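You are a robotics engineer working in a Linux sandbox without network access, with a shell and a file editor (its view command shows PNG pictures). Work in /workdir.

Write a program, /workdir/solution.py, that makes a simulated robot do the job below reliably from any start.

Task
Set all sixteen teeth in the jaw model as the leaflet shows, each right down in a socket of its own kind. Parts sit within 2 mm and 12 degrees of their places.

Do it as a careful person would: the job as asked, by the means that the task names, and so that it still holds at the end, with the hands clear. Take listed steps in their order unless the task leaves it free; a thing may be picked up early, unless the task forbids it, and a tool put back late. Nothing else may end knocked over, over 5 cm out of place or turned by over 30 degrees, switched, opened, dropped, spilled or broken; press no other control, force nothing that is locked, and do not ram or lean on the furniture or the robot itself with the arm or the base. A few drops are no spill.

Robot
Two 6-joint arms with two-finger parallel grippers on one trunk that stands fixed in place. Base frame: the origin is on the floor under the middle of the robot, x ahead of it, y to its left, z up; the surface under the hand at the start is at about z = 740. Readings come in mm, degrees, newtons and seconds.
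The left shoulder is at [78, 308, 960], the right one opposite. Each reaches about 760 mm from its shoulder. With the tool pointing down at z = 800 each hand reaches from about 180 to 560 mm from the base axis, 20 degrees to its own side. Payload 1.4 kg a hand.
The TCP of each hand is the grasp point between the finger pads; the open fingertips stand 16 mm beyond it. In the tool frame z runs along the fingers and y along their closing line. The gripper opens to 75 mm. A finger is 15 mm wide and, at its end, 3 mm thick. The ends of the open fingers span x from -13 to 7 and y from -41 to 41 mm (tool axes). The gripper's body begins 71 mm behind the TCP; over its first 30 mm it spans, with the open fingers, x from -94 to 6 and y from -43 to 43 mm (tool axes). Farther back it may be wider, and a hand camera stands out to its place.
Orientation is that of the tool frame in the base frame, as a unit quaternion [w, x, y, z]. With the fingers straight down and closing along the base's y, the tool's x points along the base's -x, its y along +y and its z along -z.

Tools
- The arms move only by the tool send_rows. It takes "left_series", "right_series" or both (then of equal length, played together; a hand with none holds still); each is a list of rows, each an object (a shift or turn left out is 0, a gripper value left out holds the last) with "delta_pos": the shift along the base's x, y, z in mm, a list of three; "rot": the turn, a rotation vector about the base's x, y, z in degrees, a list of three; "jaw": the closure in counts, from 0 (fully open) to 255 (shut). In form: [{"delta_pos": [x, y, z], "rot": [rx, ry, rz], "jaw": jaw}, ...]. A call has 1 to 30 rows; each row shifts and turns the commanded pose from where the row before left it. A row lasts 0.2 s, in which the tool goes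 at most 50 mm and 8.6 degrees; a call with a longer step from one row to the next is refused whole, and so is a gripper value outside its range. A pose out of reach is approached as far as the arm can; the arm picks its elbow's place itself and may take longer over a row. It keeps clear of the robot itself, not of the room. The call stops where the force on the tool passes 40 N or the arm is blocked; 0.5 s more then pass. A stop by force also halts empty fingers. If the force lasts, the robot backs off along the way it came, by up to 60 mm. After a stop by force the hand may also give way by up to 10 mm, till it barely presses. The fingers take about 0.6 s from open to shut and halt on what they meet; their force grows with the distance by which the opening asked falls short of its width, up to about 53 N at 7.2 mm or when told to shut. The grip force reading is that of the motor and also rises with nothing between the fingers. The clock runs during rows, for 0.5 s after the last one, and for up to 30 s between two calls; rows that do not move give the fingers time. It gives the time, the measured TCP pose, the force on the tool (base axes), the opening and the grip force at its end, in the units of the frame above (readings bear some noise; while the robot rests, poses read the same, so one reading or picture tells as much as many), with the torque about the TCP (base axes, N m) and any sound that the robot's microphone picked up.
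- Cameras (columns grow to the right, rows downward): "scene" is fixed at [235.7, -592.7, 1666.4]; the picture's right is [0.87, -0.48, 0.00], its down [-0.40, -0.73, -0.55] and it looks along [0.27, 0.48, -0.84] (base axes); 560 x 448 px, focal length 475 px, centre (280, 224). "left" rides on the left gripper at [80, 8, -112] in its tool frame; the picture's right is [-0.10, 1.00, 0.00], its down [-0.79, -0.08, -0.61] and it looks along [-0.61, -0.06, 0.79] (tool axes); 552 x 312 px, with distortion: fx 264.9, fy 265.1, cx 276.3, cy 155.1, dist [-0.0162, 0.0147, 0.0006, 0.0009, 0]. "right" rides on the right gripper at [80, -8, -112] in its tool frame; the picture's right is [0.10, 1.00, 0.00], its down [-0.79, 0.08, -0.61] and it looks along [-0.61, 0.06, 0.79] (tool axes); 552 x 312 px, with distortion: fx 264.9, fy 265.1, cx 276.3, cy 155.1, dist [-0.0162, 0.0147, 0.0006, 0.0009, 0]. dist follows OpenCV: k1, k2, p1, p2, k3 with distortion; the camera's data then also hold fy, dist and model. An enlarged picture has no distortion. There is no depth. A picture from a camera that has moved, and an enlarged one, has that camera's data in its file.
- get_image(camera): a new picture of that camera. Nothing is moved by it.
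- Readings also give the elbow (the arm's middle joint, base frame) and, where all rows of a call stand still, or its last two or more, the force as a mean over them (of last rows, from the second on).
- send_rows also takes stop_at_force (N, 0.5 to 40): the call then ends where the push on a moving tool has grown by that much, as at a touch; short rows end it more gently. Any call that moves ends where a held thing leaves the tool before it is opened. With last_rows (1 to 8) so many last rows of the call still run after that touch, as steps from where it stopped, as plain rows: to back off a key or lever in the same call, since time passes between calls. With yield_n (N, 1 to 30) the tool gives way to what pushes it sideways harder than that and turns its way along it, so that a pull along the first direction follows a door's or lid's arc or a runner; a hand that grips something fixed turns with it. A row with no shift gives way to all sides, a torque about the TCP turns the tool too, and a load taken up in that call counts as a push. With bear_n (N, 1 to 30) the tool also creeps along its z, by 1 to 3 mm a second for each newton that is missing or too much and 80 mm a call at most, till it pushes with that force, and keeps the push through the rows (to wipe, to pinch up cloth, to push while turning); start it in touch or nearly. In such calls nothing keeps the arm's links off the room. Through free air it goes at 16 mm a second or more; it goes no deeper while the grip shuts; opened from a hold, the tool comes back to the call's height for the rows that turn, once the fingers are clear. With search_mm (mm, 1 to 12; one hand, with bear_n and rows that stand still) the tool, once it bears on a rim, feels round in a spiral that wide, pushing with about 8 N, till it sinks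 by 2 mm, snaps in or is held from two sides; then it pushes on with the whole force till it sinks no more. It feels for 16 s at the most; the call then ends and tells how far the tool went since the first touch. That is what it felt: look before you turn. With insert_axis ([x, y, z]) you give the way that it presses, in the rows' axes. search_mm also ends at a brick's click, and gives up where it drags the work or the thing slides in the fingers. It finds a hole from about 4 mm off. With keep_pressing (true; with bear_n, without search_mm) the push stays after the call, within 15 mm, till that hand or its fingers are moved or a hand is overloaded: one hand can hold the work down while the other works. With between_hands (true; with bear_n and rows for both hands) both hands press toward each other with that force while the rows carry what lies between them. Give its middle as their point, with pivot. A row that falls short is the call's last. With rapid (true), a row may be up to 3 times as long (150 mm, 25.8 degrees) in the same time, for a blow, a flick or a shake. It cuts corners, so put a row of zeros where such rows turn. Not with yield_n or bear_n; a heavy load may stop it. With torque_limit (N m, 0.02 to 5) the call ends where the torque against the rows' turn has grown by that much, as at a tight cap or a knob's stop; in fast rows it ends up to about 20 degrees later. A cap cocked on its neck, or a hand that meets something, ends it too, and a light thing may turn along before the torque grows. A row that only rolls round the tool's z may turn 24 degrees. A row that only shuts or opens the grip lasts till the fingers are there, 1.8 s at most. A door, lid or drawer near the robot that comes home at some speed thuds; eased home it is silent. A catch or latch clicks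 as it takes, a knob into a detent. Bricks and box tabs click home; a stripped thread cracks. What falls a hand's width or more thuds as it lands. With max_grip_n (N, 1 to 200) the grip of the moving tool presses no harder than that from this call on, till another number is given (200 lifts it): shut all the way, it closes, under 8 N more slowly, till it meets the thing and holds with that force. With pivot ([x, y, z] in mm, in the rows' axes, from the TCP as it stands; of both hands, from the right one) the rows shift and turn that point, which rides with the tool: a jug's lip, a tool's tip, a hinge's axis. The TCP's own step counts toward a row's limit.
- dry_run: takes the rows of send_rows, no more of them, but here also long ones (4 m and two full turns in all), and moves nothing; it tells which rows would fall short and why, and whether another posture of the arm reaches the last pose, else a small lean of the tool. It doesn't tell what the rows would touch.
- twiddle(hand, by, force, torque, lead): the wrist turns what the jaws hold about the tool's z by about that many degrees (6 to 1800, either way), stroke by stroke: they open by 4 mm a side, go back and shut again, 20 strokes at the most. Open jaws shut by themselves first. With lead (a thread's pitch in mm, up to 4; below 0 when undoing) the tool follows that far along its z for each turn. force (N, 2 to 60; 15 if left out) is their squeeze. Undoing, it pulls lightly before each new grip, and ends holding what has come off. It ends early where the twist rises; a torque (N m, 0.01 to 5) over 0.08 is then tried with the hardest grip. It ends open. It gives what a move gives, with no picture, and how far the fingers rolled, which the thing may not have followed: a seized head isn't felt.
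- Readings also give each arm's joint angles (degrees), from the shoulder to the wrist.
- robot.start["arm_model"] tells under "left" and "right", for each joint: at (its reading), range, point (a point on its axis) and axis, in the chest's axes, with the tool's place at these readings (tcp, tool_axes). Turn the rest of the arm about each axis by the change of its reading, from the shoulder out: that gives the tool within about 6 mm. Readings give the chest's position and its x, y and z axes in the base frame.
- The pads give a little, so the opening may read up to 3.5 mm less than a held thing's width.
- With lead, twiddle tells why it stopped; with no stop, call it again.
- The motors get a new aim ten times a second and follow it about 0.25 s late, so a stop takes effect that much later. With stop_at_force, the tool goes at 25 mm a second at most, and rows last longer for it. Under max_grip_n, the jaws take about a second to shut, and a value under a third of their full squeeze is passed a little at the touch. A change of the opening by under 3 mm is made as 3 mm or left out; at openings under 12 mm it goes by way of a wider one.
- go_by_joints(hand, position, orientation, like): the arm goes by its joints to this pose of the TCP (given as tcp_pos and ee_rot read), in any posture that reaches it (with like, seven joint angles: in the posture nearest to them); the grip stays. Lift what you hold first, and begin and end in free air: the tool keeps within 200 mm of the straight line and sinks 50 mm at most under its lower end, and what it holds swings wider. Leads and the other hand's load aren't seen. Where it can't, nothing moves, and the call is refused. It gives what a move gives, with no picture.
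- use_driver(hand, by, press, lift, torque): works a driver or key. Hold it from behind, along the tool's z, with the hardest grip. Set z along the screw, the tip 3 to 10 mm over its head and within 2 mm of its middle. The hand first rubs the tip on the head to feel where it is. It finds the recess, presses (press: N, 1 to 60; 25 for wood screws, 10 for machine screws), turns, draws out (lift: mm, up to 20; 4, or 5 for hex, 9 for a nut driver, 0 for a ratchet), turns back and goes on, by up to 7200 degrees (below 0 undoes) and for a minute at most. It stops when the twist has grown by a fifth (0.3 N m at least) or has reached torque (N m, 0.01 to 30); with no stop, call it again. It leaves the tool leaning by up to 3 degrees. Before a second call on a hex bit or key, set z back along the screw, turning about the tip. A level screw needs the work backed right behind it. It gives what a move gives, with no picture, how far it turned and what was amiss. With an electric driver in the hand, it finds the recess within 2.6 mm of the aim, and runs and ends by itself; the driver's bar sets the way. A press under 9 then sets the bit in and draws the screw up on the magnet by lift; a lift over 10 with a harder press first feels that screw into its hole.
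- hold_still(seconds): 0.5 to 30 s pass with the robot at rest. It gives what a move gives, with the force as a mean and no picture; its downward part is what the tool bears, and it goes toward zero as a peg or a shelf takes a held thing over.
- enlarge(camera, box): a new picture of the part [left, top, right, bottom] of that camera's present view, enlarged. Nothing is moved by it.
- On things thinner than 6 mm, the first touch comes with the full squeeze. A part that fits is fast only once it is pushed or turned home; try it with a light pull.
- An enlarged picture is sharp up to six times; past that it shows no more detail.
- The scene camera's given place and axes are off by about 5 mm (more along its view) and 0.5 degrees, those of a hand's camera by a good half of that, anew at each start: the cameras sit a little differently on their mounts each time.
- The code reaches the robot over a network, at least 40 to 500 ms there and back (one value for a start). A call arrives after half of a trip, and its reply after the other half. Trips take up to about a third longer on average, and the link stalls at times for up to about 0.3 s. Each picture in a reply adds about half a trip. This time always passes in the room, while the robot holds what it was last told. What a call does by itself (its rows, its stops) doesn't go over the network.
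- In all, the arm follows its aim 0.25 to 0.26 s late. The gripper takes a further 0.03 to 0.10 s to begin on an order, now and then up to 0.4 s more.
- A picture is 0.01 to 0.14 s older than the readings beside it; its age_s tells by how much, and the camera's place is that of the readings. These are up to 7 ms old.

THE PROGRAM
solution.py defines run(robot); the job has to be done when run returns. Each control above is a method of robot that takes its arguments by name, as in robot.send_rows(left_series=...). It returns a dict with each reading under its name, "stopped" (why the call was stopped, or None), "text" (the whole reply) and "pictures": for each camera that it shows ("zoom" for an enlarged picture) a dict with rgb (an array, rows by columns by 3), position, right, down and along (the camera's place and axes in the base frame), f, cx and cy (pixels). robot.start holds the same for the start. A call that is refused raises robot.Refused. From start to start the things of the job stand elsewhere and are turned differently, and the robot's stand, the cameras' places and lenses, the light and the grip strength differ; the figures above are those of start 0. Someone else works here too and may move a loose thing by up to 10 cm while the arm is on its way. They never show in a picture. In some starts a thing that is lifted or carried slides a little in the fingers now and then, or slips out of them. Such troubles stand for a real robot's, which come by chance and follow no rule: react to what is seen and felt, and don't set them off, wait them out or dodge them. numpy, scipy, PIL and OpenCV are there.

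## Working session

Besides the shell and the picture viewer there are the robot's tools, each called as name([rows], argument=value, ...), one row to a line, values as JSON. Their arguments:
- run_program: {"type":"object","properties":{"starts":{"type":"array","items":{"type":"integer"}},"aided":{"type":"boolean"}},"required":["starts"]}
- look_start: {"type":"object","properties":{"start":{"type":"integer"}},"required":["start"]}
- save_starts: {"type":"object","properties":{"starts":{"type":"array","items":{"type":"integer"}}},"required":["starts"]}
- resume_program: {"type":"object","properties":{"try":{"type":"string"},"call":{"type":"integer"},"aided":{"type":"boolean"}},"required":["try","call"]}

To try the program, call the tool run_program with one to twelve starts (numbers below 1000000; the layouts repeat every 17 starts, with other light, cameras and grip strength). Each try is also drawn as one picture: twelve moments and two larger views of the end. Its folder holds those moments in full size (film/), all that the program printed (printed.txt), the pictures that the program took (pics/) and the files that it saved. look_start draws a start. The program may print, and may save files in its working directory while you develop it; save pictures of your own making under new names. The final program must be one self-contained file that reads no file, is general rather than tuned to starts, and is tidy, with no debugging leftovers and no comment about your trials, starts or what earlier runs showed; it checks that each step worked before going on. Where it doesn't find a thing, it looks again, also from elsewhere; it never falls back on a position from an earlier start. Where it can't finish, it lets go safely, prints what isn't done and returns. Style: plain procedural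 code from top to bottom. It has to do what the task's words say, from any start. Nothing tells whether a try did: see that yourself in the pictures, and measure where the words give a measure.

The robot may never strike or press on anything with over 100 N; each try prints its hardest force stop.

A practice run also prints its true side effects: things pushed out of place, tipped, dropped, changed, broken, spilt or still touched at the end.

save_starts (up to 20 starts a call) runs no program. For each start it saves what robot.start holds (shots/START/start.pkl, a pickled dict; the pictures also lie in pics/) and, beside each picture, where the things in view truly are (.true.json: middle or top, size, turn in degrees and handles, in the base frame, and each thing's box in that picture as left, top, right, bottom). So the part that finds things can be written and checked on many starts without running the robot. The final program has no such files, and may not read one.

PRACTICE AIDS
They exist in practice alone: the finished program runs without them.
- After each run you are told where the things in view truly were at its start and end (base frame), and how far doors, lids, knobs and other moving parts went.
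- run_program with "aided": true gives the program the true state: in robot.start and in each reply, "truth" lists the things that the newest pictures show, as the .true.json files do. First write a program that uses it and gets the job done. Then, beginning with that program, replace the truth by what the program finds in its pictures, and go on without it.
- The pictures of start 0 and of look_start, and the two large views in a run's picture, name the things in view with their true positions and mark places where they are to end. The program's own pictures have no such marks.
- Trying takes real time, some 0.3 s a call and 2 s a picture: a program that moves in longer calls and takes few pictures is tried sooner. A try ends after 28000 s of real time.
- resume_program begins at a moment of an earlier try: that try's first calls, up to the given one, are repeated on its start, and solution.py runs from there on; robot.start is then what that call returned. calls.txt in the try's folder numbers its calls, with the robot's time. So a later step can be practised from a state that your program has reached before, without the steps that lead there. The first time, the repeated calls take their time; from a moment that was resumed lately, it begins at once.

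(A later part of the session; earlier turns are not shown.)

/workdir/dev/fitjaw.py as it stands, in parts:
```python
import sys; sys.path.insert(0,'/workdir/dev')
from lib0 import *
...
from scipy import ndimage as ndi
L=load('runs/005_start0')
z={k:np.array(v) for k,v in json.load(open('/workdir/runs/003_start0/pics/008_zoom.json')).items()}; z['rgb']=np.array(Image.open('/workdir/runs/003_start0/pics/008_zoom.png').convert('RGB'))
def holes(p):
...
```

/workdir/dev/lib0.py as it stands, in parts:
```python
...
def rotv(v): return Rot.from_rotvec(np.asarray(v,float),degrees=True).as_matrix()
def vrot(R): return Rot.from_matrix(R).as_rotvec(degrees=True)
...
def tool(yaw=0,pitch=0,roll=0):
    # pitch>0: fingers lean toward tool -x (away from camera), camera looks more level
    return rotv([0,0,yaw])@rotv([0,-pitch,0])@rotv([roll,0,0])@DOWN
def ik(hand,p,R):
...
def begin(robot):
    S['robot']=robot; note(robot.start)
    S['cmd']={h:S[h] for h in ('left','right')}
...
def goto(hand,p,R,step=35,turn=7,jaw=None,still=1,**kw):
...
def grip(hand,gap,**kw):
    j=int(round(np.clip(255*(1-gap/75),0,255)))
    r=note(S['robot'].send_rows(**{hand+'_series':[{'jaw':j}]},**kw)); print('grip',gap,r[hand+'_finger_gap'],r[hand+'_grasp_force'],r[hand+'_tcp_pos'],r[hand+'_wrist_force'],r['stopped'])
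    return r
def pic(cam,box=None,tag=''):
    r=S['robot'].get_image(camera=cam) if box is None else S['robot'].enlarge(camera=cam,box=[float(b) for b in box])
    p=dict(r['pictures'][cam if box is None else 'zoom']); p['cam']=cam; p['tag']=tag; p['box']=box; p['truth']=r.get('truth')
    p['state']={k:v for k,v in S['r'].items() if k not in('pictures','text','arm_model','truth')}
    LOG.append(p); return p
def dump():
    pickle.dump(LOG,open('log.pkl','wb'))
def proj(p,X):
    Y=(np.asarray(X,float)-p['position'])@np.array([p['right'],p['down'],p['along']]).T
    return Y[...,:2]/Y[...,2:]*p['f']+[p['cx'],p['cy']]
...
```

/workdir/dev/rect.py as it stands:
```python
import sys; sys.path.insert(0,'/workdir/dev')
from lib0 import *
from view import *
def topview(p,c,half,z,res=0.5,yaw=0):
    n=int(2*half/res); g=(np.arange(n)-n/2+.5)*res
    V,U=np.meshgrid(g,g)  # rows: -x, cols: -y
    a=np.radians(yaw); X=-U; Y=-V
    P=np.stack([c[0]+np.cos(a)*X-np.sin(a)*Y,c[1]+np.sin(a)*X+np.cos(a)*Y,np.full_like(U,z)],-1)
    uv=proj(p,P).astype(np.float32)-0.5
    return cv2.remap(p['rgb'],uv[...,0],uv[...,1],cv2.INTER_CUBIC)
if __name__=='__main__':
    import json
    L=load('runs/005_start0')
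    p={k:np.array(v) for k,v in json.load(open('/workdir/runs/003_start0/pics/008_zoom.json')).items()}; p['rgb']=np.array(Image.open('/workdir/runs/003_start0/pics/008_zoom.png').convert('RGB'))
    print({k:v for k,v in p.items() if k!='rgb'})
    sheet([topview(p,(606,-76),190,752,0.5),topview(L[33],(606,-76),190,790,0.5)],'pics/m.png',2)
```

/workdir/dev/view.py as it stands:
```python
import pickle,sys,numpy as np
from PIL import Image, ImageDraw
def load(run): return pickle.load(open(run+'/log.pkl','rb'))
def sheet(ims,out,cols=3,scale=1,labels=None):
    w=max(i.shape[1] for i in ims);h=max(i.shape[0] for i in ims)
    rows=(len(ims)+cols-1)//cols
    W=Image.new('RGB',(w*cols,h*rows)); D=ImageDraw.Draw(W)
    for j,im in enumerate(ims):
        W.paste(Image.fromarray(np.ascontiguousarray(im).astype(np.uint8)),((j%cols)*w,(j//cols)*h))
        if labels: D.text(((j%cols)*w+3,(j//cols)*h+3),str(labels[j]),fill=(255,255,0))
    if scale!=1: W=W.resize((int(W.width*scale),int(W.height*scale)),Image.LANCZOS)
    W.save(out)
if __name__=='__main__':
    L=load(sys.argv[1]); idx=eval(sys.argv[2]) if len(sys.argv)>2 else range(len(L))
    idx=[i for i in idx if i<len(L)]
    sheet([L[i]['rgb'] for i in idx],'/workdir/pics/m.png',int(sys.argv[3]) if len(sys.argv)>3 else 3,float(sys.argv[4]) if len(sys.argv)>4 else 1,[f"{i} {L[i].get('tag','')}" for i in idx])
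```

```bash
cd /workdir; cat > dev/fitjaw2.py <<'EOF'
import sys; sys.path.insert(0,'/workdir/dev')
from lib0 import *
from view import *
import json
from scipy.optimize import least_squares
from scipy import ndimage as ndi
L=load('runs/005_start0')
z={k:np.array(v) for k,v in json.load(open('/workdir/runs/003_start0/pics/008_zoom.json')).items()}; z['rgb']=np.array(Image.open('/workdir/runs/003_start0/pics/008_zoom.png').convert('RGB'))
# x,y,dir,a(along),b(across),n
SK=np.array([[0,10.5,83,6.5,9,3],[5.8,30.8,62,6.5,9,3],[20.5,48.8,40,8.5,10.5,3],[41.9,61.6,27,8.5,11.5,3],[64.1,71.3,20,8.5,11.5,3],[93.6,80.3,15.5,15,14.5,3],[129.8,89.7,13.5,15,14.5,3],[162.9,97.2,12,12,12.5,3]])
T=np.linspace(0,2*np.pi,32,endpoint=False)
def contour(SK):
    P=[];N=[]
    for s in (1,-1):
        for x,y,d,a,b,n in SK:
            r=(np.abs(np.cos(T))**n+np.abs(np.sin(T))**n)**(-1/n)
            u,v=r*np.cos(T),r*np.sin(T)
            nn=np.stack([np.sign(u)*np.abs(u)**(n-1)/a,np.sign(v)*np.abs(v)**(n-1)/b,0*u],1); nn/=np.linalg.norm(nn,axis=1)[:,None]
            R=rotv([0,0,d])
            P.append((np.stack([a*u,b*v,0*u],1)@R.T+[x,y,0])*[1,s,1]); N.append(nn@R.T*[1,s,1])
    return np.concatenate(P),np.concatenate(N)
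def cam(p,pose,X):
    Y=X@rotv(pose[:3]).T+pose[3:]
    return Y[:,:2]/Y[:,2:]*p['f']+[p['cx'],p['cy']]
def edges(p,pose,SK,rng):
    P,N=contour(SK); uv=cam(p,pose,P); t=cam(p,pose,P+.1*np.cross([0,0,1],N))-uv
    n=np.stack([t[:,1],-t[:,0]],1); n/=np.linalg.norm(n,axis=1)[:,None]; n*=np.sign(((cam(p,pose,P+.1*N)-uv)*n).sum(1))[:,None]
    s=np.arange(-rng-3,rng+3.01,.25); G=(uv[:,None]+n[:,None]*s[None,:,None]-.5).astype(np.float32)
    im=cv2.GaussianBlur(p['rgb'].astype(np.float32),(0,0),.7)
    V=cv2.remap(im,G[...,0],G[...,1],cv2.INTER_CUBIC)
    g=ndi.gaussian_filter1d(V[...,1],2,axis=1,order=1)
    k=g[:,12:-12].argmax(1)+12; i=np.arange(len(k)); a,b=V[i,k-10],V[i,k+10]
    ok=(a[:,0]>1.3*a[:,1])&(b[:,0]>1.15*b[:,1])&(b[:,1]>a[:,1]+40)&(b[:,1]>110)&(a[:,0]>35)&(k>12)&(k<len(s)-13)
    return ok,uv+n*s[k][:,None],n
RJ=rotv([0,0,-7.6]); oj=np.array([508.1,-57.4,797])
pics=[z]+[L[i] for i in (14,15,17,18,20,21,23,24,26,27,33)]
poses=[]
for p in pics:
    C=np.array([p['right'],p['down'],p['along']]); C=Rot.from_matrix(C).as_matrix(); p['C']=C
    best=None
    for dx in range(-14,15,3):
      for dy in range(-14,15,3):
        pose=np.r_[vrot(C@RJ),C@(oj+[dx,dy,0]-p['position'])]
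        P,N=contour(SK); g=p['rgb'][...,1].astype(float); r=p['rgb'][...,0].astype(float)
        f=lambda X,im:ndi.map_coordinates(im,cam(p,pose,X)[:,::-1].T-.5,order=0)
        sc=((f(P+2*N,g)-f(P-2*N,g))*(f(P+2*N,r)>1.15*f(P+2*N,g))).sum()
        if best is None or sc>best[0]: best=(sc,pose)
    pose=best[1]
    for rng in (8,6,4,4):
        ok,e,n=edges(p,pose,SK,rng); P=contour(SK)[0]
        pose=least_squares(lambda q:((cam(p,q,P[ok])-e[ok])*n[ok]).sum(1),pose,loss='cauchy',f_scale=1.5).x
    poses.append(pose); print(ok.sum(),np.median(np.abs(((cam(p,pose,P[ok])-e[ok])*n[ok]).sum(1))))
for it in range(3):
    E=[edges(p,q,SK,4) for p,q in zip(pics,poses)]
    def res(x):
        S_=x[:48].reshape(8,6); P=contour(S_)[0]
        return np.concatenate([((cam(p,x[48+6*i:54+6*i],P[ok])-e[ok])*n[ok]).sum(1) for i,(p,(ok,e,n)) in enumerate(zip(pics,E))]+[[100*S_[0,0],100*(S_[7,0]-162.9)]])
    r=least_squares(res,np.r_[SK.ravel(),np.ravel(poses)],loss='soft_l1',f_scale=.3,max_nfev=30); SK=r.x[:48].reshape(8,6); poses=r.x[48:].reshape(-1,6)
    print(np.median(np.abs(r.fun)),np.std(r.fun))
np.set_printoptions(suppress=True,linewidth=150); print(SK.round(2)); print(np.linalg.norm(np.diff(SK[:,:2],axis=0),axis=1))
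ims=[]
for p,q in zip(pics,poses):
    R=p['C'].T@rotv(q[:3]); o=p['position']+p['C'].T@q[3:]
    print(o.round(1),vrot(R).round(2))
    im=cv2.resize(p['rgb'],None,fx=1,fy=1)
    for u in cam(p,q,contour(SK)[0]): cv2.circle(im,(int(u[0]),int(u[1])),0,(0,255,0))
    ims.append(im)
sheet(ims,'pics/m.png',3)
pickle.dump((SK,poses),open('dev/jawfit.pkl','wb'))
EOF
time python3 dev/fitjaw2.py
```

```text
512 0.24873067214231406
322 0.5095271728279843
324 0.49790694521283907
322 0.48617700444775136
256 0.4977809702971278
228 0.5009603192313912
95 0.2665367539497841
410 0.498917234018448
205 0.27356592682212966
381 0.4971182125789204
234 0.278389149178136
335 0.24731796448721116
0.1682836421349847 0.34885674893527724
0.2211657416242679 0.33759072819675157
0.23414025591588128 0.330504948551935
[[ -0.    10.59  82.42   6.63   8.76   2.89]
 [  5.77  30.97  63.97   6.62   8.75   2.88]
 [ 20.49  49.05  37.8    8.08  10.49   2.92]
 [ 41.96  61.89  26.42   8.05  11.76   2.91]
 [ 64.23  71.58  19.83   8.03  11.71   2.92]
 [ 93.74  80.59  15.72  14.78  14.28   2.81]
 [129.93  90.01  13.24  14.76  14.27   2.8 ]
 [162.9   97.47  12.38  11.93  12.64   2.81]]
[21.18074326 23.31381962 25.01828209 24.28173779 30.85975402 37.3894796  33.80697273]
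[509.  -55.3 794.1] [-0.04 -0.51 -7.59]
[500.3 -56.7 808.7] [ 1.98  1.73 -8.13]
[499.8 -56.8 809.7] [ 1.87  1.84 -8.12]
[496.6 -58.8 807.9] [ 1.79  1.71 -7.74]
[496.4 -58.9 808.5] [ 1.85  1.85 -7.7 ]
[497.5 -63.  809.6] [ 1.84  1.39 -7.32]
[497.5 -62.6 809.3] [ 1.72  1.26 -7.46]
[496.3 -61.5 809.4] [ 1.9   1.6  -7.38]
[496.6 -61.2 809. ] [ 1.91  1.47 -7.47]
[495.5 -61.1 809.1] [ 1.89  1.58 -7.4 ]
[495.7 -61.  808.9] [ 1.85  1.54 -7.51]
[509.1 -55.1 793.7] [-0.04 -0.51 -7.59]
real	0m5.213s
user	0m6.835s
sys	0m0.112s
```

```bash
cd /workdir; cat > dev/findjaw.py <<'EOF'
import sys; sys.path.insert(0,'/workdir/dev')
from lib0 import *
from view import *
from rect import topview
SK=pickle.load(open('dev/jawfit.pkl','rb'))[0]
res=2.0
def templ(yaw):
    n=150; im=np.zeros((n,n),np.float32)
    pts=np.r_[SK[::-1,:2]*[1,-1],SK[:,:2]]-[80,0]
    px=lambda P:(n/2-.5-(P@rotv([0,0,yaw])[:2,:2].T)[:,::-1]/res)
    cv2.polylines(im,[np.round(px(pts)*16).astype(np.int32)],False,1,20,shift=4)
    for (x,y,d,a,b,_) in SK:
        for s in (1,-1):
            t=np.linspace(0,6.28,16); P=(np.stack([a*np.cos(t),b*np.sin(t)],1)@rotv([0,0,d])[:2,:2].T+[x-80,y])*[1,s]
            cv2.fillPoly(im,[np.round(px(P)*16).astype(np.int32)],-0.5,shift=4)
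    return im
out={}; ims=[]
for s in range(17):
    p=pickle.load(open(f'shots/{s}/start.pkl','rb'))['pictures']['scene']
    top=topview(p,(550,0),450,795,res).astype(np.float32); r,g,b=top.transpose(2,0,1)
    pink=((r>1.15*g)&(r>1.1*b)&(b>.9*g)&(r>130)).astype(np.float32)
    best=max(((lambda m:(m[1],m[3],yaw))(cv2.minMaxLoc(cv2.matchTemplate(pink,templ(yaw),cv2.TM_CCORR))) for yaw in np.arange(-50,50,1.)))
    c=np.array([550-(best[1][1]+75-225)*res,-(best[1][0]+75-225)*res]); R=rotv([0,0,best[2]])[:2,:2]; o=c-R@[80,0]
    out[s]=(o,best[2]); wl=o+R@SK[7,:2]; wr=o+R@(SK[7,:2]*[1,-1])
    print(s,round(best[0]),o.round(),best[2],'wis L',wl.round(),np.hypot(*(wl-[60,300])).round(),np.hypot(*(wl-[60,-300])).round(),'wis R',wr.round(),np.hypot(*(wr-[60,300])).round(),np.hypot(*(wr-[60,-300])).round())
pickle.dump(out,open('dev/jawposes.pkl','wb'))
EOF
time python3 dev/findjaw.py
```

```text
0 2430 [509. -57.] -8.0 wis L [684.  17.] 685.0 700.0 wis R [ 657. -176.] 763.0 609.0
1 2234 [494.  -4.] -4.0 wis L [663.  81.] 642.0 714.0 wis R [ 650. -113.] 720.0 619.0
2 2289 [538.  23.] 5.0 wis L [692. 134.] 653.0 767.0 wis R [709. -60.] 742.0 692.0
3 1836 [ 470. -125.] -14.0 wis L [652. -69.] 698.0 635.0 wis R [ 605. -259.] 780.0 546.0
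4 2342 [494. -53.] -5.0 wis L [665.  30.] 663.0 689.0 wis R [ 648. -164.] 749.0 604.0
5 2220 [494.  64.] 3.0 wis L [652. 170.] 606.0 755.0 wis R [662. -25.] 684.0 662.0
6 2400 [504.  69.] 5.0 wis L [658. 180.] 610.0 767.0 wis R [675. -14.] 691.0 678.0
7 567 [575. 225.] -45.0 wis L [760. 178.] 710.0 847.0 wis R [622.  40.] 619.0 657.0
8 987 [495. -63.] -9.0 wis L [671.   7.] 678.0 684.0 wis R [ 641. -185.] 757.0 592.0
9 2400 [495.  87.] 9.0 wis L [641. 209.] 588.0 772.0 wis R [671.  17.] 674.0 688.0
10 2371 [516. -59.] -5.0 wis L [687.  24.] 685.0 706.0 wis R [ 670. -170.] 770.0 624.0
11 2378 [488. 107.] 12.0 wis L [627. 237.] 570.0 781.0 wis R [667.  46.] 658.0 699.0
12 2288 [500.  -5.] 1.0 wis L [661.  95.] 635.0 719.0 wis R [ 665. -100.] 725.0 637.0
13 2420 [498. 120.] 13.0 wis L [635. 252.] 577.0 797.0 wis R [679.  62.] 663.0 717.0
14 2370 [490. -81.] -12.0 wis L [669. -20.] 688.0 671.0 wis R [ 629. -211.] 764.0 576.0
15 2336 [510.  18.] -3.0 wis L [678. 107.] 647.0 740.0 wis R [668. -88.] 721.0 644.0
16 617 [ 506. -176.] -35.0 wis L [ 696. -190.] 803.0 645.0 wis R [ 584. -349.] 834.0 526.0
real	0m2.838s
user	0m2.912s
sys	0m0.131s
```

```bash
cd /workdir; cat > dev/t1.py <<'EOF'
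import sys; sys.path.insert(0,'/workdir/dev')
from lib0 import *
from view import *
from rect import topview
import json
L=load('runs/005_start0')
def ld(n):
    z={k:np.array(v) for k,v in json.load(open(f'/workdir/runs/003_start0/pics/{n}_zoom.json')).items()}; z['rgb']=np.array(Image.open(f'/workdir/runs/003_start0/pics/{n}_zoom.png').convert('RGB')); return z
ims=[]
for p,c,yaw in ((ld('009'),(420,-358),-74),(ld('010'),(600,234),-91)):
    im=topview(p,c,150,778,0.4,yaw)
    for k in range(-140,141,20):
        i=int(375-k/.4); im[i,:10]=255; im[:10,i]=255
    ims.append(im)
sheet(ims,'pics/m.png',2)
EOF
python3 dev/t1.py
```

```text
(no output)
```

View /workdir/pics/m.png

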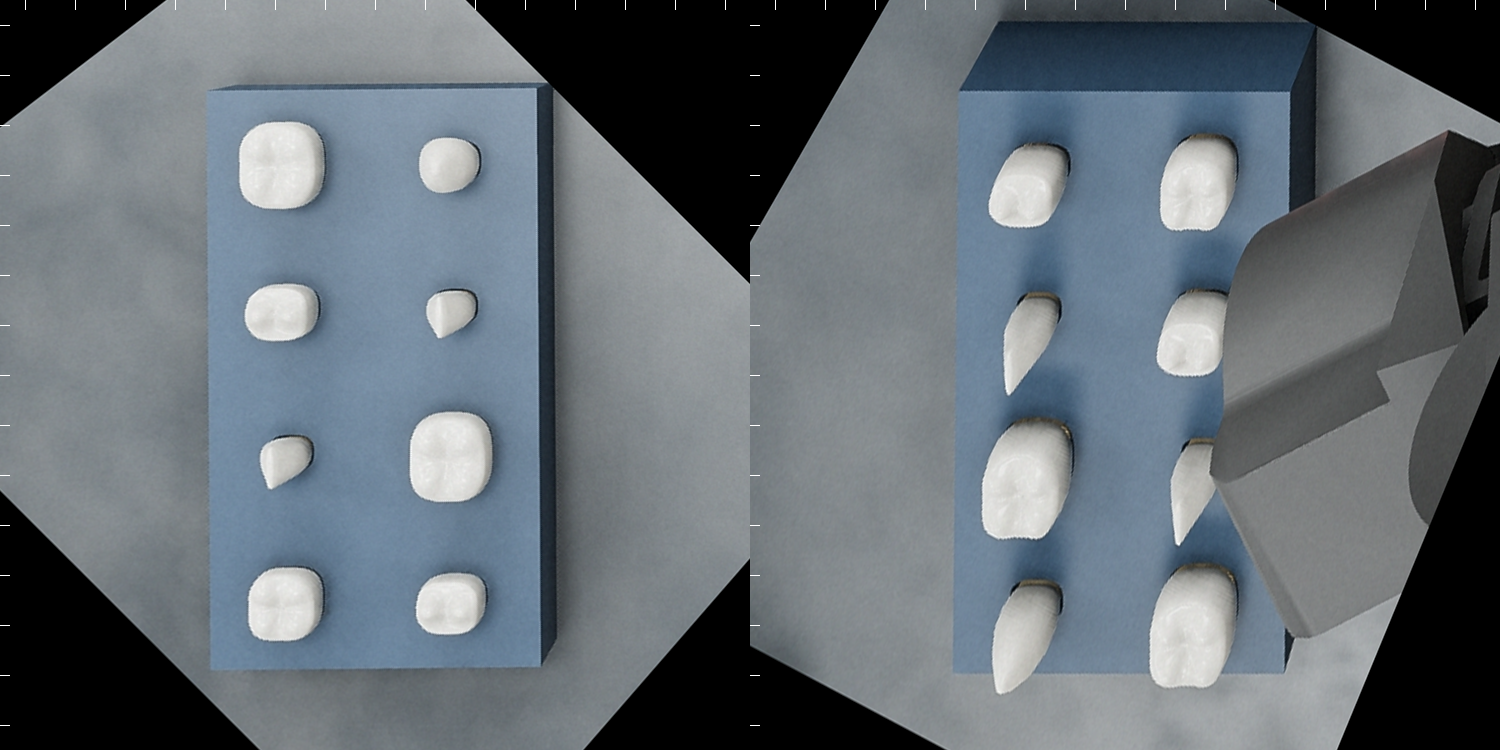

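```bash
cd /workdir/dev; cat > lib1.py <<'EOF'
from scipy.optimize import least_squares
FULL=[0,0,552,312]
def camR(p): return Rot.from_matrix(np.array([p['right'],p['down'],p['along']]).T).as_matrix()
def whites(p):
    im=p['rgb'].astype(np.float32); r,g,b=im.transpose(2,0,1)
    m=((r>=b*.97)&(g>120)).astype(np.uint8); blue=(b>r*1.25)
    m=cv2.morphologyEx(m,cv2.MORPH_OPEN,np.ones((3,3)))
    n,lab,st,cen=cv2.connectedComponentsWithStats(m); out=[]
    for i in range(1,n):
        if not 60<st[i,4]<9000 or st[i,0]==0 or st[i,1]==0: continue
        k=(lab==i).astype(np.uint8); ring=(cv2.dilate(k,np.ones((9,9)))>0)&~(cv2.dilate(k,np.ones((5,5)))>0)
        if blue[ring].mean()>.75: out.append(cen[i]+.5)
    return np.array(out)
def crude(p,teeth):
    # returns (R,t): read = R@true+t
    X=np.array([[*t['centre'][:2],(776+t['foot_top_z'][1])/2-1] for t in teeth]); B=whites(p); c=p['position']
    f=lambda x:proj(p,(X-c)@rotv(x[:3]).T+c+x[3:])
    x=np.zeros(6)
    for it in range(3):
        D=np.linalg.norm(f(x)[None]-B[:,None],axis=2); j=D.argmin(1); ok=D.min(1)<(35,12,8)[it]
        r=least_squares(lambda x:np.r_[(f(x)[j[ok]]-B[ok]).ravel(),x[:3]/3,x[3:]/10],x,loss='soft_l1'); x=r.x
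    print('crude',ok.sum(),x.round(1),np.abs(r.fun).max().round(1))
    R=rotv(x[:3]); return R,c+x[3:]-R@c
def zoomat(cam,p0,X,k):
    u=proj(p0,X); w,h=(280/k,224/k) if cam=='scene' else (276/k,156/k)
    return [u[0]-w,u[1]-h,u[0]+w,u[1]+h]
EOF
cat > e2.py <<'EOF'
def run(robot):
    begin(robot); h='right'
    teeth=[t for t in robot.start['truth'] if t['centre'][1]<0 and 'tooth' in t['name']]
    try:
        goto('left',(400,250,950),tool(-45,25)); goto('left',(400,50,900),tool(-90,52))
        for name,xy in (('incisor',(443,-321)),('molar',(380,-339)),('canine',(413,-451)),('premolar',(460,-376)),('wisdom',(427,-265))):
            t=min(teeth,key=lambda t:np.hypot(*(np.array(t['centre'][:2])-xy))); c=np.array([*t['centre'][:2],795.])
            T=tool(t['yaw'],0)
            goto(h,c+[0,0,90],T,jaw=60)
            R,o=crude(pic(h,FULL,name),teeth)
            goto(h,R@(c+[0,0,30])+o,R@T)
            R,o=crude(pic(h,FULL,name),teeth)
            goto(h,R@c+o,R@T,step=8); pic(h,FULL,name); pic(h,[184,80,368,184],name)
            grip(h,0,max_grip_n=20); pic(h,[184,80,368,184],name+' gripped')
            goto(h,R@(c+[0,0,50])+o,R@T,step=10); pic(h,[184,80,368,184],name+' lifted')
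            goto(h,c+[0,0,100],T)
            for yaw in (0,45,90,135):
                goto(h,(400,-60,900),tool(yaw,0))
                if name=='incisor' or yaw==0: pl=pic('left',FULL,name)
                q=pic('left',zoomat('left',pl,(400,-60,885),2.6),f'{name} {yaw}')
            pic(h,[184,80,368,184],name+' held')
            goto(h,c+[0,0,100],T)
            goto(h,R@(c+[0,0,40])+o,R@T); goto(h,R@(c+[0,0,14])+o,R@T,step=5); pic(h,[184,80,368,184],name+' half in')
            grip(h,55); pic(h,[184,80,368,184],name+' dropped')
            goto(h,c+[0,0,90],T)
    finally: dump()
EOF
cat lib0.py lib1.py e2.py > ../solution.py; python3 - <<'EOF'
exec(open('lib0.py').read()+open('lib1.py').read())
print(ik('left',(400,50,900),tool(-90,52)),ik('left',(400,250,950),tool(-45,25)))
for y in (0,45,90,135): print(ik('right',(400,-60,900),tool(y)))
from view import *
L=load('../runs/005_start0')
teeth=[t for t in L[0]['truth'] if t['centre'][1]<0]
for i in (2,3,5,7,9): crude(L[i],teeth)
EOF
```

```text
(array([ 23.24536059,  19.41876166, 109.17335797,  24.60708053,
        43.61074345, -55.09708324]), np.float64(168.6925082998274)) (array([  5.11351674,   5.41723475, 106.06218852,  48.83308596,
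        74.27551427, -37.14129726]), np.float64(158.46411076203287))
(array([32.00538321, 43.25797355, 63.23124817, 73.51077828, 90.        ,
       32.00538321]), np.float64(47.31744943274839))
(array([36.14962553, 45.23988291, 59.80085867, 74.95925843, 90.        ,
       -8.85037447]), np.float64(41.067327580132996))
(array([ 39.87180896,  40.54909444,  67.83777631,  71.61312925,
        90.        , -50.12819104]), np.float64(56.36984225071757))
(array([ 41.27366735,  32.62216055,  80.74630151,  66.63153794,
        90.        , -93.72633265]), np.float64(85.63999579177602))
crude 0 [0. 0. 0. 0. 0. 0.] 0.0
crude 2 [ 2.2  0.3 -0.8 -2.5 -0.   6.4] 0.7
crude 3 [ 2.3 -0.2 -0.8 -5.1 -1.1  5.9] 0.8
crude 4 [ 1.5 -0.8 -0.5  0.   0.7 11.2] 1.1
crude 4 [ 1.1 -0.5 -1.2  2.1 -2.  13.6] 1.4
```

```bash
cd /workdir/dev; sed -i 's/blue=(b>r\*1.25)/blue=(b>r*1.15)/; s/blue\[ring\].mean()>.75/blue[ring].mean()>.65/; s/(r>=b\*.97)&(g>120)/(r>=b*.93)\&(g>100)/' lib1.py; python3 - <<'EOF'
exec(open('lib0.py').read()+open('lib1.py').read())
from view import *
L=load('../runs/005_start0')
teeth=[t for t in L[0]['truth'] if t['centre'][1]<0]
for i in (2,3,5,7,9): crude(L[i],teeth); print(whites(L[i]).round().tolist())
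print(L[7]['rgb'][20:170:10,238],L[7]['rgb'][100,170:380:10])
EOF
cat lib0.py lib1.py e2.py > ../solution.py
```

```text
crude 6 [ 1.6  1.5 -0.9 -1.3  2.   7.9] 0.8
[[207.0, 89.0], [167.0, 95.0], [128.0, 102.0], [222.0, 129.0], [185.0, 135.0], [151.0, 139.0], [442.0, 213.0], [472.0, 217.0], [501.0, 220.0]]
crude 5 [ 3.1  0.1 -0.5 -4.  -5.4  6.7] 1.0
[[239.0, 35.0], [170.0, 49.0], [389.0, 90.0], [322.0, 101.0], [258.0, 110.0]]
crude 8 [ 2.4 -0.3 -0.7 -5.6 -1.8  6.4] 1.3
[[144.0, 28.0], [242.0, 38.0], [338.0, 48.0], [431.0, 59.0], [164.0, 122.0], [241.0, 131.0], [318.0, 140.0], [391.0, 145.0]]
crude 4 [ 1.4 -0.7 -0.5  0.4  1.  10.8] 1.1
[[237.0, 30.0], [332.0, 44.0], [236.0, 108.0], [316.0, 115.0]]
crude 4 [ 1.1 -0.5 -1.2  2.3 -2.1 13.5] 1.3
[[232.0, 76.0], [331.0, 88.0], [228.0, 160.0], [318.0, 168.0]]
[[191 191 189]
 [190 190 188]
 [181 181 177]
 [193 193 190]
 [ 78  95 110]
 [ 73  93 115]
 [ 65  86 109]
 [ 55  72  90]
 [150 150 146]
 [199 199 198]
 [157 166 174]
 [109 129 147]
 [ 97 118 137]
 [119 121 120]
 [194 195 194]] [[138 147 150]
 [139 144 148]
 [132 137 141]
 [115 136 154]
 [111 132 153]
 [ 98 118 139]
 [133 134 132]
 [151 152 148]
 [ 75  96 115]
 [ 79 103 125]
 [ 77 100 123]
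 [ 66  89 110]
 [ 56  79  97]
 [ 37  54  68]
 [ 95  99  99]
 [ 94  99 104]
 [ 79  99 117]
 [102 123 143]
 [108 128 148]
 [133 139 142]
 [139 146 149]]
```

run_program(starts=[0], aided=true)

```text
start 0: the program ran to its end; ended at 211 s after 161 calls; force stops 0; side effects: none; picture: runs/006_start0/film.png
truly, at the start (base frame, mm): incisor tooth middle [396.0, -395.0, 776.0], turned -74.0 degrees; incisor tooth middle [567.0, 264.0, 776.0], turned -91.0 degrees; incisor tooth middle [632.0, 204.0, 776.0], turned -91.0 degrees; incisor tooth middle [443.0, -321.0, 776.0], turned -74.0 degrees; canine tooth middle [635.0, 320.0, 778.0], turned -91.0 degrees; canine tooth middle [413.0, -451.0, 778.0], turned -74.0 degrees; premolar tooth middle [566.0, 206.0, 774.0], turned -91.0 degrees; premolar tooth middle [363.0, -284.0, 774.0], turned -74.0 degrees; premolar tooth middle [460.0, -376.0, 774.0], turned -74.0 degrees; premolar tooth middle [630.0, 146.0, 774.0], turned -91.0 degrees; molar tooth middle [569.0, 322.0, 773.0], turned -91.0 degrees; molar tooth middle [476.0, -432.0, 773.0], turned -74.0 degrees; molar tooth middle [380.0, -339.0, 773.0], turned -74.0 degrees; molar tooth middle [633.0, 262.0, 773.0], turned -91.0 degrees; wisdom tooth middle [427.0, -265.0, 772.0], turned -74.0 degrees; wisdom tooth middle [564.0, 148.0, 772.0], turned -91.0 degrees
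truly, at the end (base frame, mm): incisor tooth middle [396.0, -395.0, 776.0], turned -74.0 degrees; incisor tooth middle [567.0, 264.0, 776.0], turned -91.0 degrees; incisor tooth middle [632.0, 204.0, 776.0], turned -91.0 degrees; incisor tooth middle [338.0, -79.0, 746.0], turned 167.0 degrees; canine tooth middle [635.0, 320.0, 778.0], turned -91.0 degrees; canine tooth middle [413.0, -451.0, 778.0], turned -74.0 degrees; premolar tooth middle [566.0, 206.0, 774.0], turned -91.0 degrees; premolar tooth middle [364.0, -284.0, 774.0], turned -74.0 degrees; premolar tooth middle [460.0, -376.0, 774.0], turned -74.0 degrees; premolar tooth middle [630.0, 146.0, 774.0], turned -91.0 degrees; molar tooth middle [569.0, 322.0, 773.0], turned -91.0 degrees; molar tooth middle [476.0, -432.0, 773.0], turned -74.0 degrees; molar tooth middle [380.0, -339.0, 773.0], turned -74.0 degrees; molar tooth middle [633.0, 262.0, 773.0], turned -91.0 degrees; wisdom tooth middle [427.0, -265.0, 772.0], turned -74.0 degrees; wisdom tooth middle [564.0, 148.0, 772.0], turned -91.0 degrees
.6] None 172.5
time: 172.5
goto right [ 427. -265.  885.] err [-24.2 167.1  12.2] [   0.3   -1.1 -131.8] F [0.9, -0.1, -1.7] gap 58.0 0.0 q [36.5, 24.9, 0.0, 93.3, 61.8, 90.9, -117.6] None 174.1
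time: 174.1
crude 1 [-0.2  0.6 -0.3 -1.4 -0.1  0.8] 0.2
goto right [ 422.8 -265.5  826.9] err [-20.  167.6  70.3] [  -0.4   -1.7 -131.4] F [1.3, 0.2, 0.2] gap 58.0 0.1 q [36.5, 24.9, 0.0, 93.3, 61.8, 90.9, -117.6] None 175.7
time: 175.7
crude 1 [-0.2  0.6 -0.3 -1.4 -0.1  0.8] 0.2
goto right [ 422.4 -265.7  797. ] err [-19.8 168.4 100.4] [  -0.4   -1.7 -131.5] F [3.8, 3.3, -0.5] gap 58.0 0.0 q [36.6, 24.8, 0.0, 93.3, 61.8, 90.9, -117.5] None 177.3
time: 177.3
grip 0 0.0 32.2 [401.3, -97.0, 897.5] [-0.4, -0.9, 0.0] None
goto right [ 422.9 -265.5  847. ] err [-21.  169.6  51.1] [-1.00e-01 -2.10e+00 -1.31e+02] F [4.2, 2.4, 0.0] gap 0.0 32.2 q [37.0, 24.6, 0.0, 93.4, 61.7, 91.3, -117.8] None 184.1
time: 184.1
goto right [ 427. -265.  895.] err [-26.2 168.3   1.7] [   0.3   -1.5 -131.3] F [1.7, 1.4, 1.1] gap 0.0 32.6 q [37.0, 24.7, 0.0, 93.7, 61.7, 91.3, -117.7] None 185.7
time: 185.7
goto right [400 -60 900] err [ 0.5  1.9 -2.8] [-0.3  0.2  0.2] F [1.7, 0.7, 0.0] gap 0.0 32.1 q [32.2, 44.2, 0.0, 62.4, 73.8, 90.1, 32.1] None 191.4
goto right [400 -60 900] err [ 1.2  0.6 -1.4] [-0.2 -0.1 -0.2] F [-0.2, -0.3, 0.4] gap 0.0 32.4 q [36.2, 45.8, 0.0, 59.2, 75.1, 90.2, -8.7] None 194.9
goto right [400 -60 900] err [ 0.1  0.6 -2.4] [-0.4  0.1 -0.2] F [-4.6, -4.2, -1.6] gap 0.0 31.8 q [40.0, 41.1, 0.0, 67.5, 71.7, 90.2, -49.9] None 198.1
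goto right [400 -60 900] err [ 0.9 -0.5 -3.3] [-0.   0.3 -0.3] F [1.2, 1.8, -0.8] gap 0.0 32.8 q [41.1, 33.1, 0.0, 80.7, 66.3, 90.0, -93.5] None 201.1
goto right [ 427. -265.  895.] err [-24.  180.6   2.6] [-3.000e-01 -1.000e-01 -1.308e+02] F [1.2, 1.0, 0.1] gap 0.0 32.5 q [37.7, 26.7, 0.0, 90.3, 63.3, 90.1, -117.5] None 204.0
time: 204.0
goto right [ 422.8 -265.5  837. ] err [-21.  180.7  60.1] [  -0.5   -0.9 -130.4] F [2.1, 2.3, -0.1] gap 0.0 32.7 q [37.8, 26.2, 0.0, 91.2, 62.6, 90.3, -117.5] None 205.1
time: 205.1
goto right [ 422.5 -265.6  811. ] err [-20.9 181.3  85.7] [  -0.5   -1.2 -130. ] F [1.3, 0.7, -0.3] gap 0.0 32.2 q [38.0, 26.3, 0.0, 91.2, 62.5, 90.5, -117.6] None 207.2
time: 207.2
grip 55 55.3 0.0 [401.2, -84.5, 897.2] [-0.9, -0.3, -0.2] None
goto right [ 427. -265.  885.] err [-25.8 180.6  12.4] [ 1.000e-01 -6.000e-01 -1.305e+02] F [0.0, -0.5, -1.2] gap 55.3 0.0 q [38.0, 26.1, 0.0, 91.3, 62.6, 90.5, -117.5] None 210.6
time: 210.6
```

```bash
cd /workdir; head -30 runs/006_start0/printed.txt | cut -c1-200; python3 dev/view.py runs/006_start0 "[1,2,3,4,5,6,7,8,9,10,11,12,13,14,15]"
```

```text
goto left [400 250 950] err [-3.9  3.8  0.6] [0.2 0.2 0.4] F [-4.8, -0.4, -1.2] gap 75.0 0.0 q [4.6, 4.6, 0.0, 106.7, 49.2, 74.5, -37.3] None 2.6
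goto left [400  50 900] err [-2.8  5.1  0.2] [-0.   0.2  0.4] F [-0.8, 0.4, -0.3] gap 75.0 0.1 q [22.7, 18.5, 0.0, 110.4, 24.5, 43.5, -55.2] None 5.2
goto right [ 443. -321.  885.] err [-0.5  0.8  2.1] [0.  0.3 0.3] F [-1.8, -0.5, -0.2] gap 57.0 0.1 q [-9.0, 30.8, 0.0, 86.5, 62.9, 90.0, 64.8] None 8.7
crude 4 [ 1.7  0.2 -0.6  3.   0.5 12.7] 1.3
goto right [ 444.7 -315.6  835.5] err [ 2.7 -0.5  1.6] [-0.2 -0.1 -0. ] F [0.7, 0.2, 0.2] gap 57.0 0.1 q [-8.9, 35.2, 0.0, 91.7, 53.3, 88.6, 65.6] None 10.7
crude 3 [ 1.9  0.9 -1.   5.9  0.8 15. ] 1.5
goto right [ 445.1 -315.2  807.1] err [ 0.4 -0.7  2. ] [-0.2 -0.1  0.1] F [0.4, -0.7, 0.0] gap 57.0 0.1 q [-9.0, 38.3, 0.0, 93.8, 49.0, 88.4, 65.8] None 13.2
grip 0 13.7 16.4 [443.7, -315.5, 807.4] [-1.7, 0.6, -0.4] None
goto right [ 445.9 -316.9  857.1] err [-1.3 -1.1 -1.4] [-0.1  0.2 -0.1] F [-2.4, 0.0, -0.9] gap 13.7 16.2 q [-9.4, 34.2, 0.0, 89.1, 58.0, 88.4, 65.7] None 21.3
goto right [ 443. -321.  895.] err [-0.2  0.2 -0.4] [-0.   0.2 -0.2] F [-3.0, -0.1, -0.4] gap 13.7 15.4 q [-9.0, 30.5, 0.0, 85.3, 64.5, 90.1, 65.1] None 23.5
goto right [400 -60 900] err [1.  2.2 1.3] [ 0.  -0.3  0.1] F [-2.3, -2.1, -0.6] gap 13.7 16.1 q [32.2, 43.6, 0.0, 62.3, 73.9, 90.1, 32.2] None 27.2
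goto right [400 -60 900] err [-0.1 -0.7 -0.3] [-0.1 -0.  -0.1] F [-1.3, -1.5, -0.6] gap 13.5 15.8 q [36.1, 45.0, 0.0, 60.2, 74.7, 90.1, -8.8] None 31.0
goto right [400 -60 900] err [ 0.6 -0.9  0.1] [ 0.   0.2 -0.2] F [-4.0, -4.2, -0.7] gap 13.5 16.3 q [39.7, 40.7, 0.0, 67.5, 71.8, 89.9, -50.1] None 35.3
goto right [400 -60 900] err [-0.6 -0.7 -0.3] [-0.2  0.3 -0.1] F [-3.3, -3.5, -1.1] gap 13.5 15.7 q [41.2, 32.8, 0.0, 80.6, 67.0, 89.9, -93.7] None 39.1
goto right [ 443. -321.  895.] err [-39.2 226.7   4.2] [  -0.4   -0.3 -131.7] F [-3.8, -2.8, -0.6] gap 13.5 16.0 q [36.6, 25.6, 0.0, 91.6, 63.1, 90.2, -117.7] None 42.6
time: 42.6
goto right [ 445.8 -316.6  847.1] err [-42.4 222.5  53. ] [  -2.3    1.4 -130.7] F [1.7, 2.4, -0.4] gap 13.5 15.5 q [36.6, 25.5, 0.0, 91.5, 63.2, 90.2, -117.8] None 44.2
time: 44.2
goto right [ 445.4 -315.7  821.1] err [-41.8 222.   79.3] [  -2.2    1.3 -130.7] F [3.1, 2.3, 0.7] gap 13.5 16.3 q [36.7, 25.5, 0.0, 91.5, 63.2, 90.4, -117.6] None 46.6
time: 46.6
grip 55 54.9 0.0 [403.0, -93.0, 899.7] [0.3, -0.7, -0.5] None
goto right [ 443. -321.  885.] err [-40.7 229.2  14.8] [-1.000e-01 -6.000e-01 -1.312e+02] F [-1.4, -2.4, -0.1] gap 54.9 0.1 q [37.1, 25.5, 0.0, 91.7, 63.0, 90.4, -117.7] None 50.7
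time: 50.7
goto right [ 380. -339.  885.] err [ 22.  246.1  13.6] [-1.000e-01 -1.000e+00 -1.312e+02] F [2.2, 1.4, -0.2] gap 58.0 0.0 q [37.1, 25.3, 0.0, 92.2, 62.6, 90.8, -117.6] None 51.8
time: 51.8
crude 1 [-0.2  0.6 -0.3 -1.4 -0.   0.7] 0.2
goto right [ 375.3 -339.   827.5] err [ 25.7 246.2  70.2] [  -0.8   -1.5 -130.8] F [1.0, -0.3, -0.3] gap 58.0 0.0 q [37.2, 25.3, 0.0, 92.5, 62.5, 90.7, -117.6] None 53.5
time: 53.5
crude 1 [-0.2  0.6 -0.4 -1.4  0.1  0.7] 0.2
goto right [ 375.  -338.9  797.3] err [ 24.9 246.5 100. ] [  -0.7   -1.8 -130.5] F [0.9, 1.1, 0.0] gap 58.0 0.1 q [37.5, 25.2, 0.0, 92.8, 62.3, 91.0, -117.7] None 56.2
```

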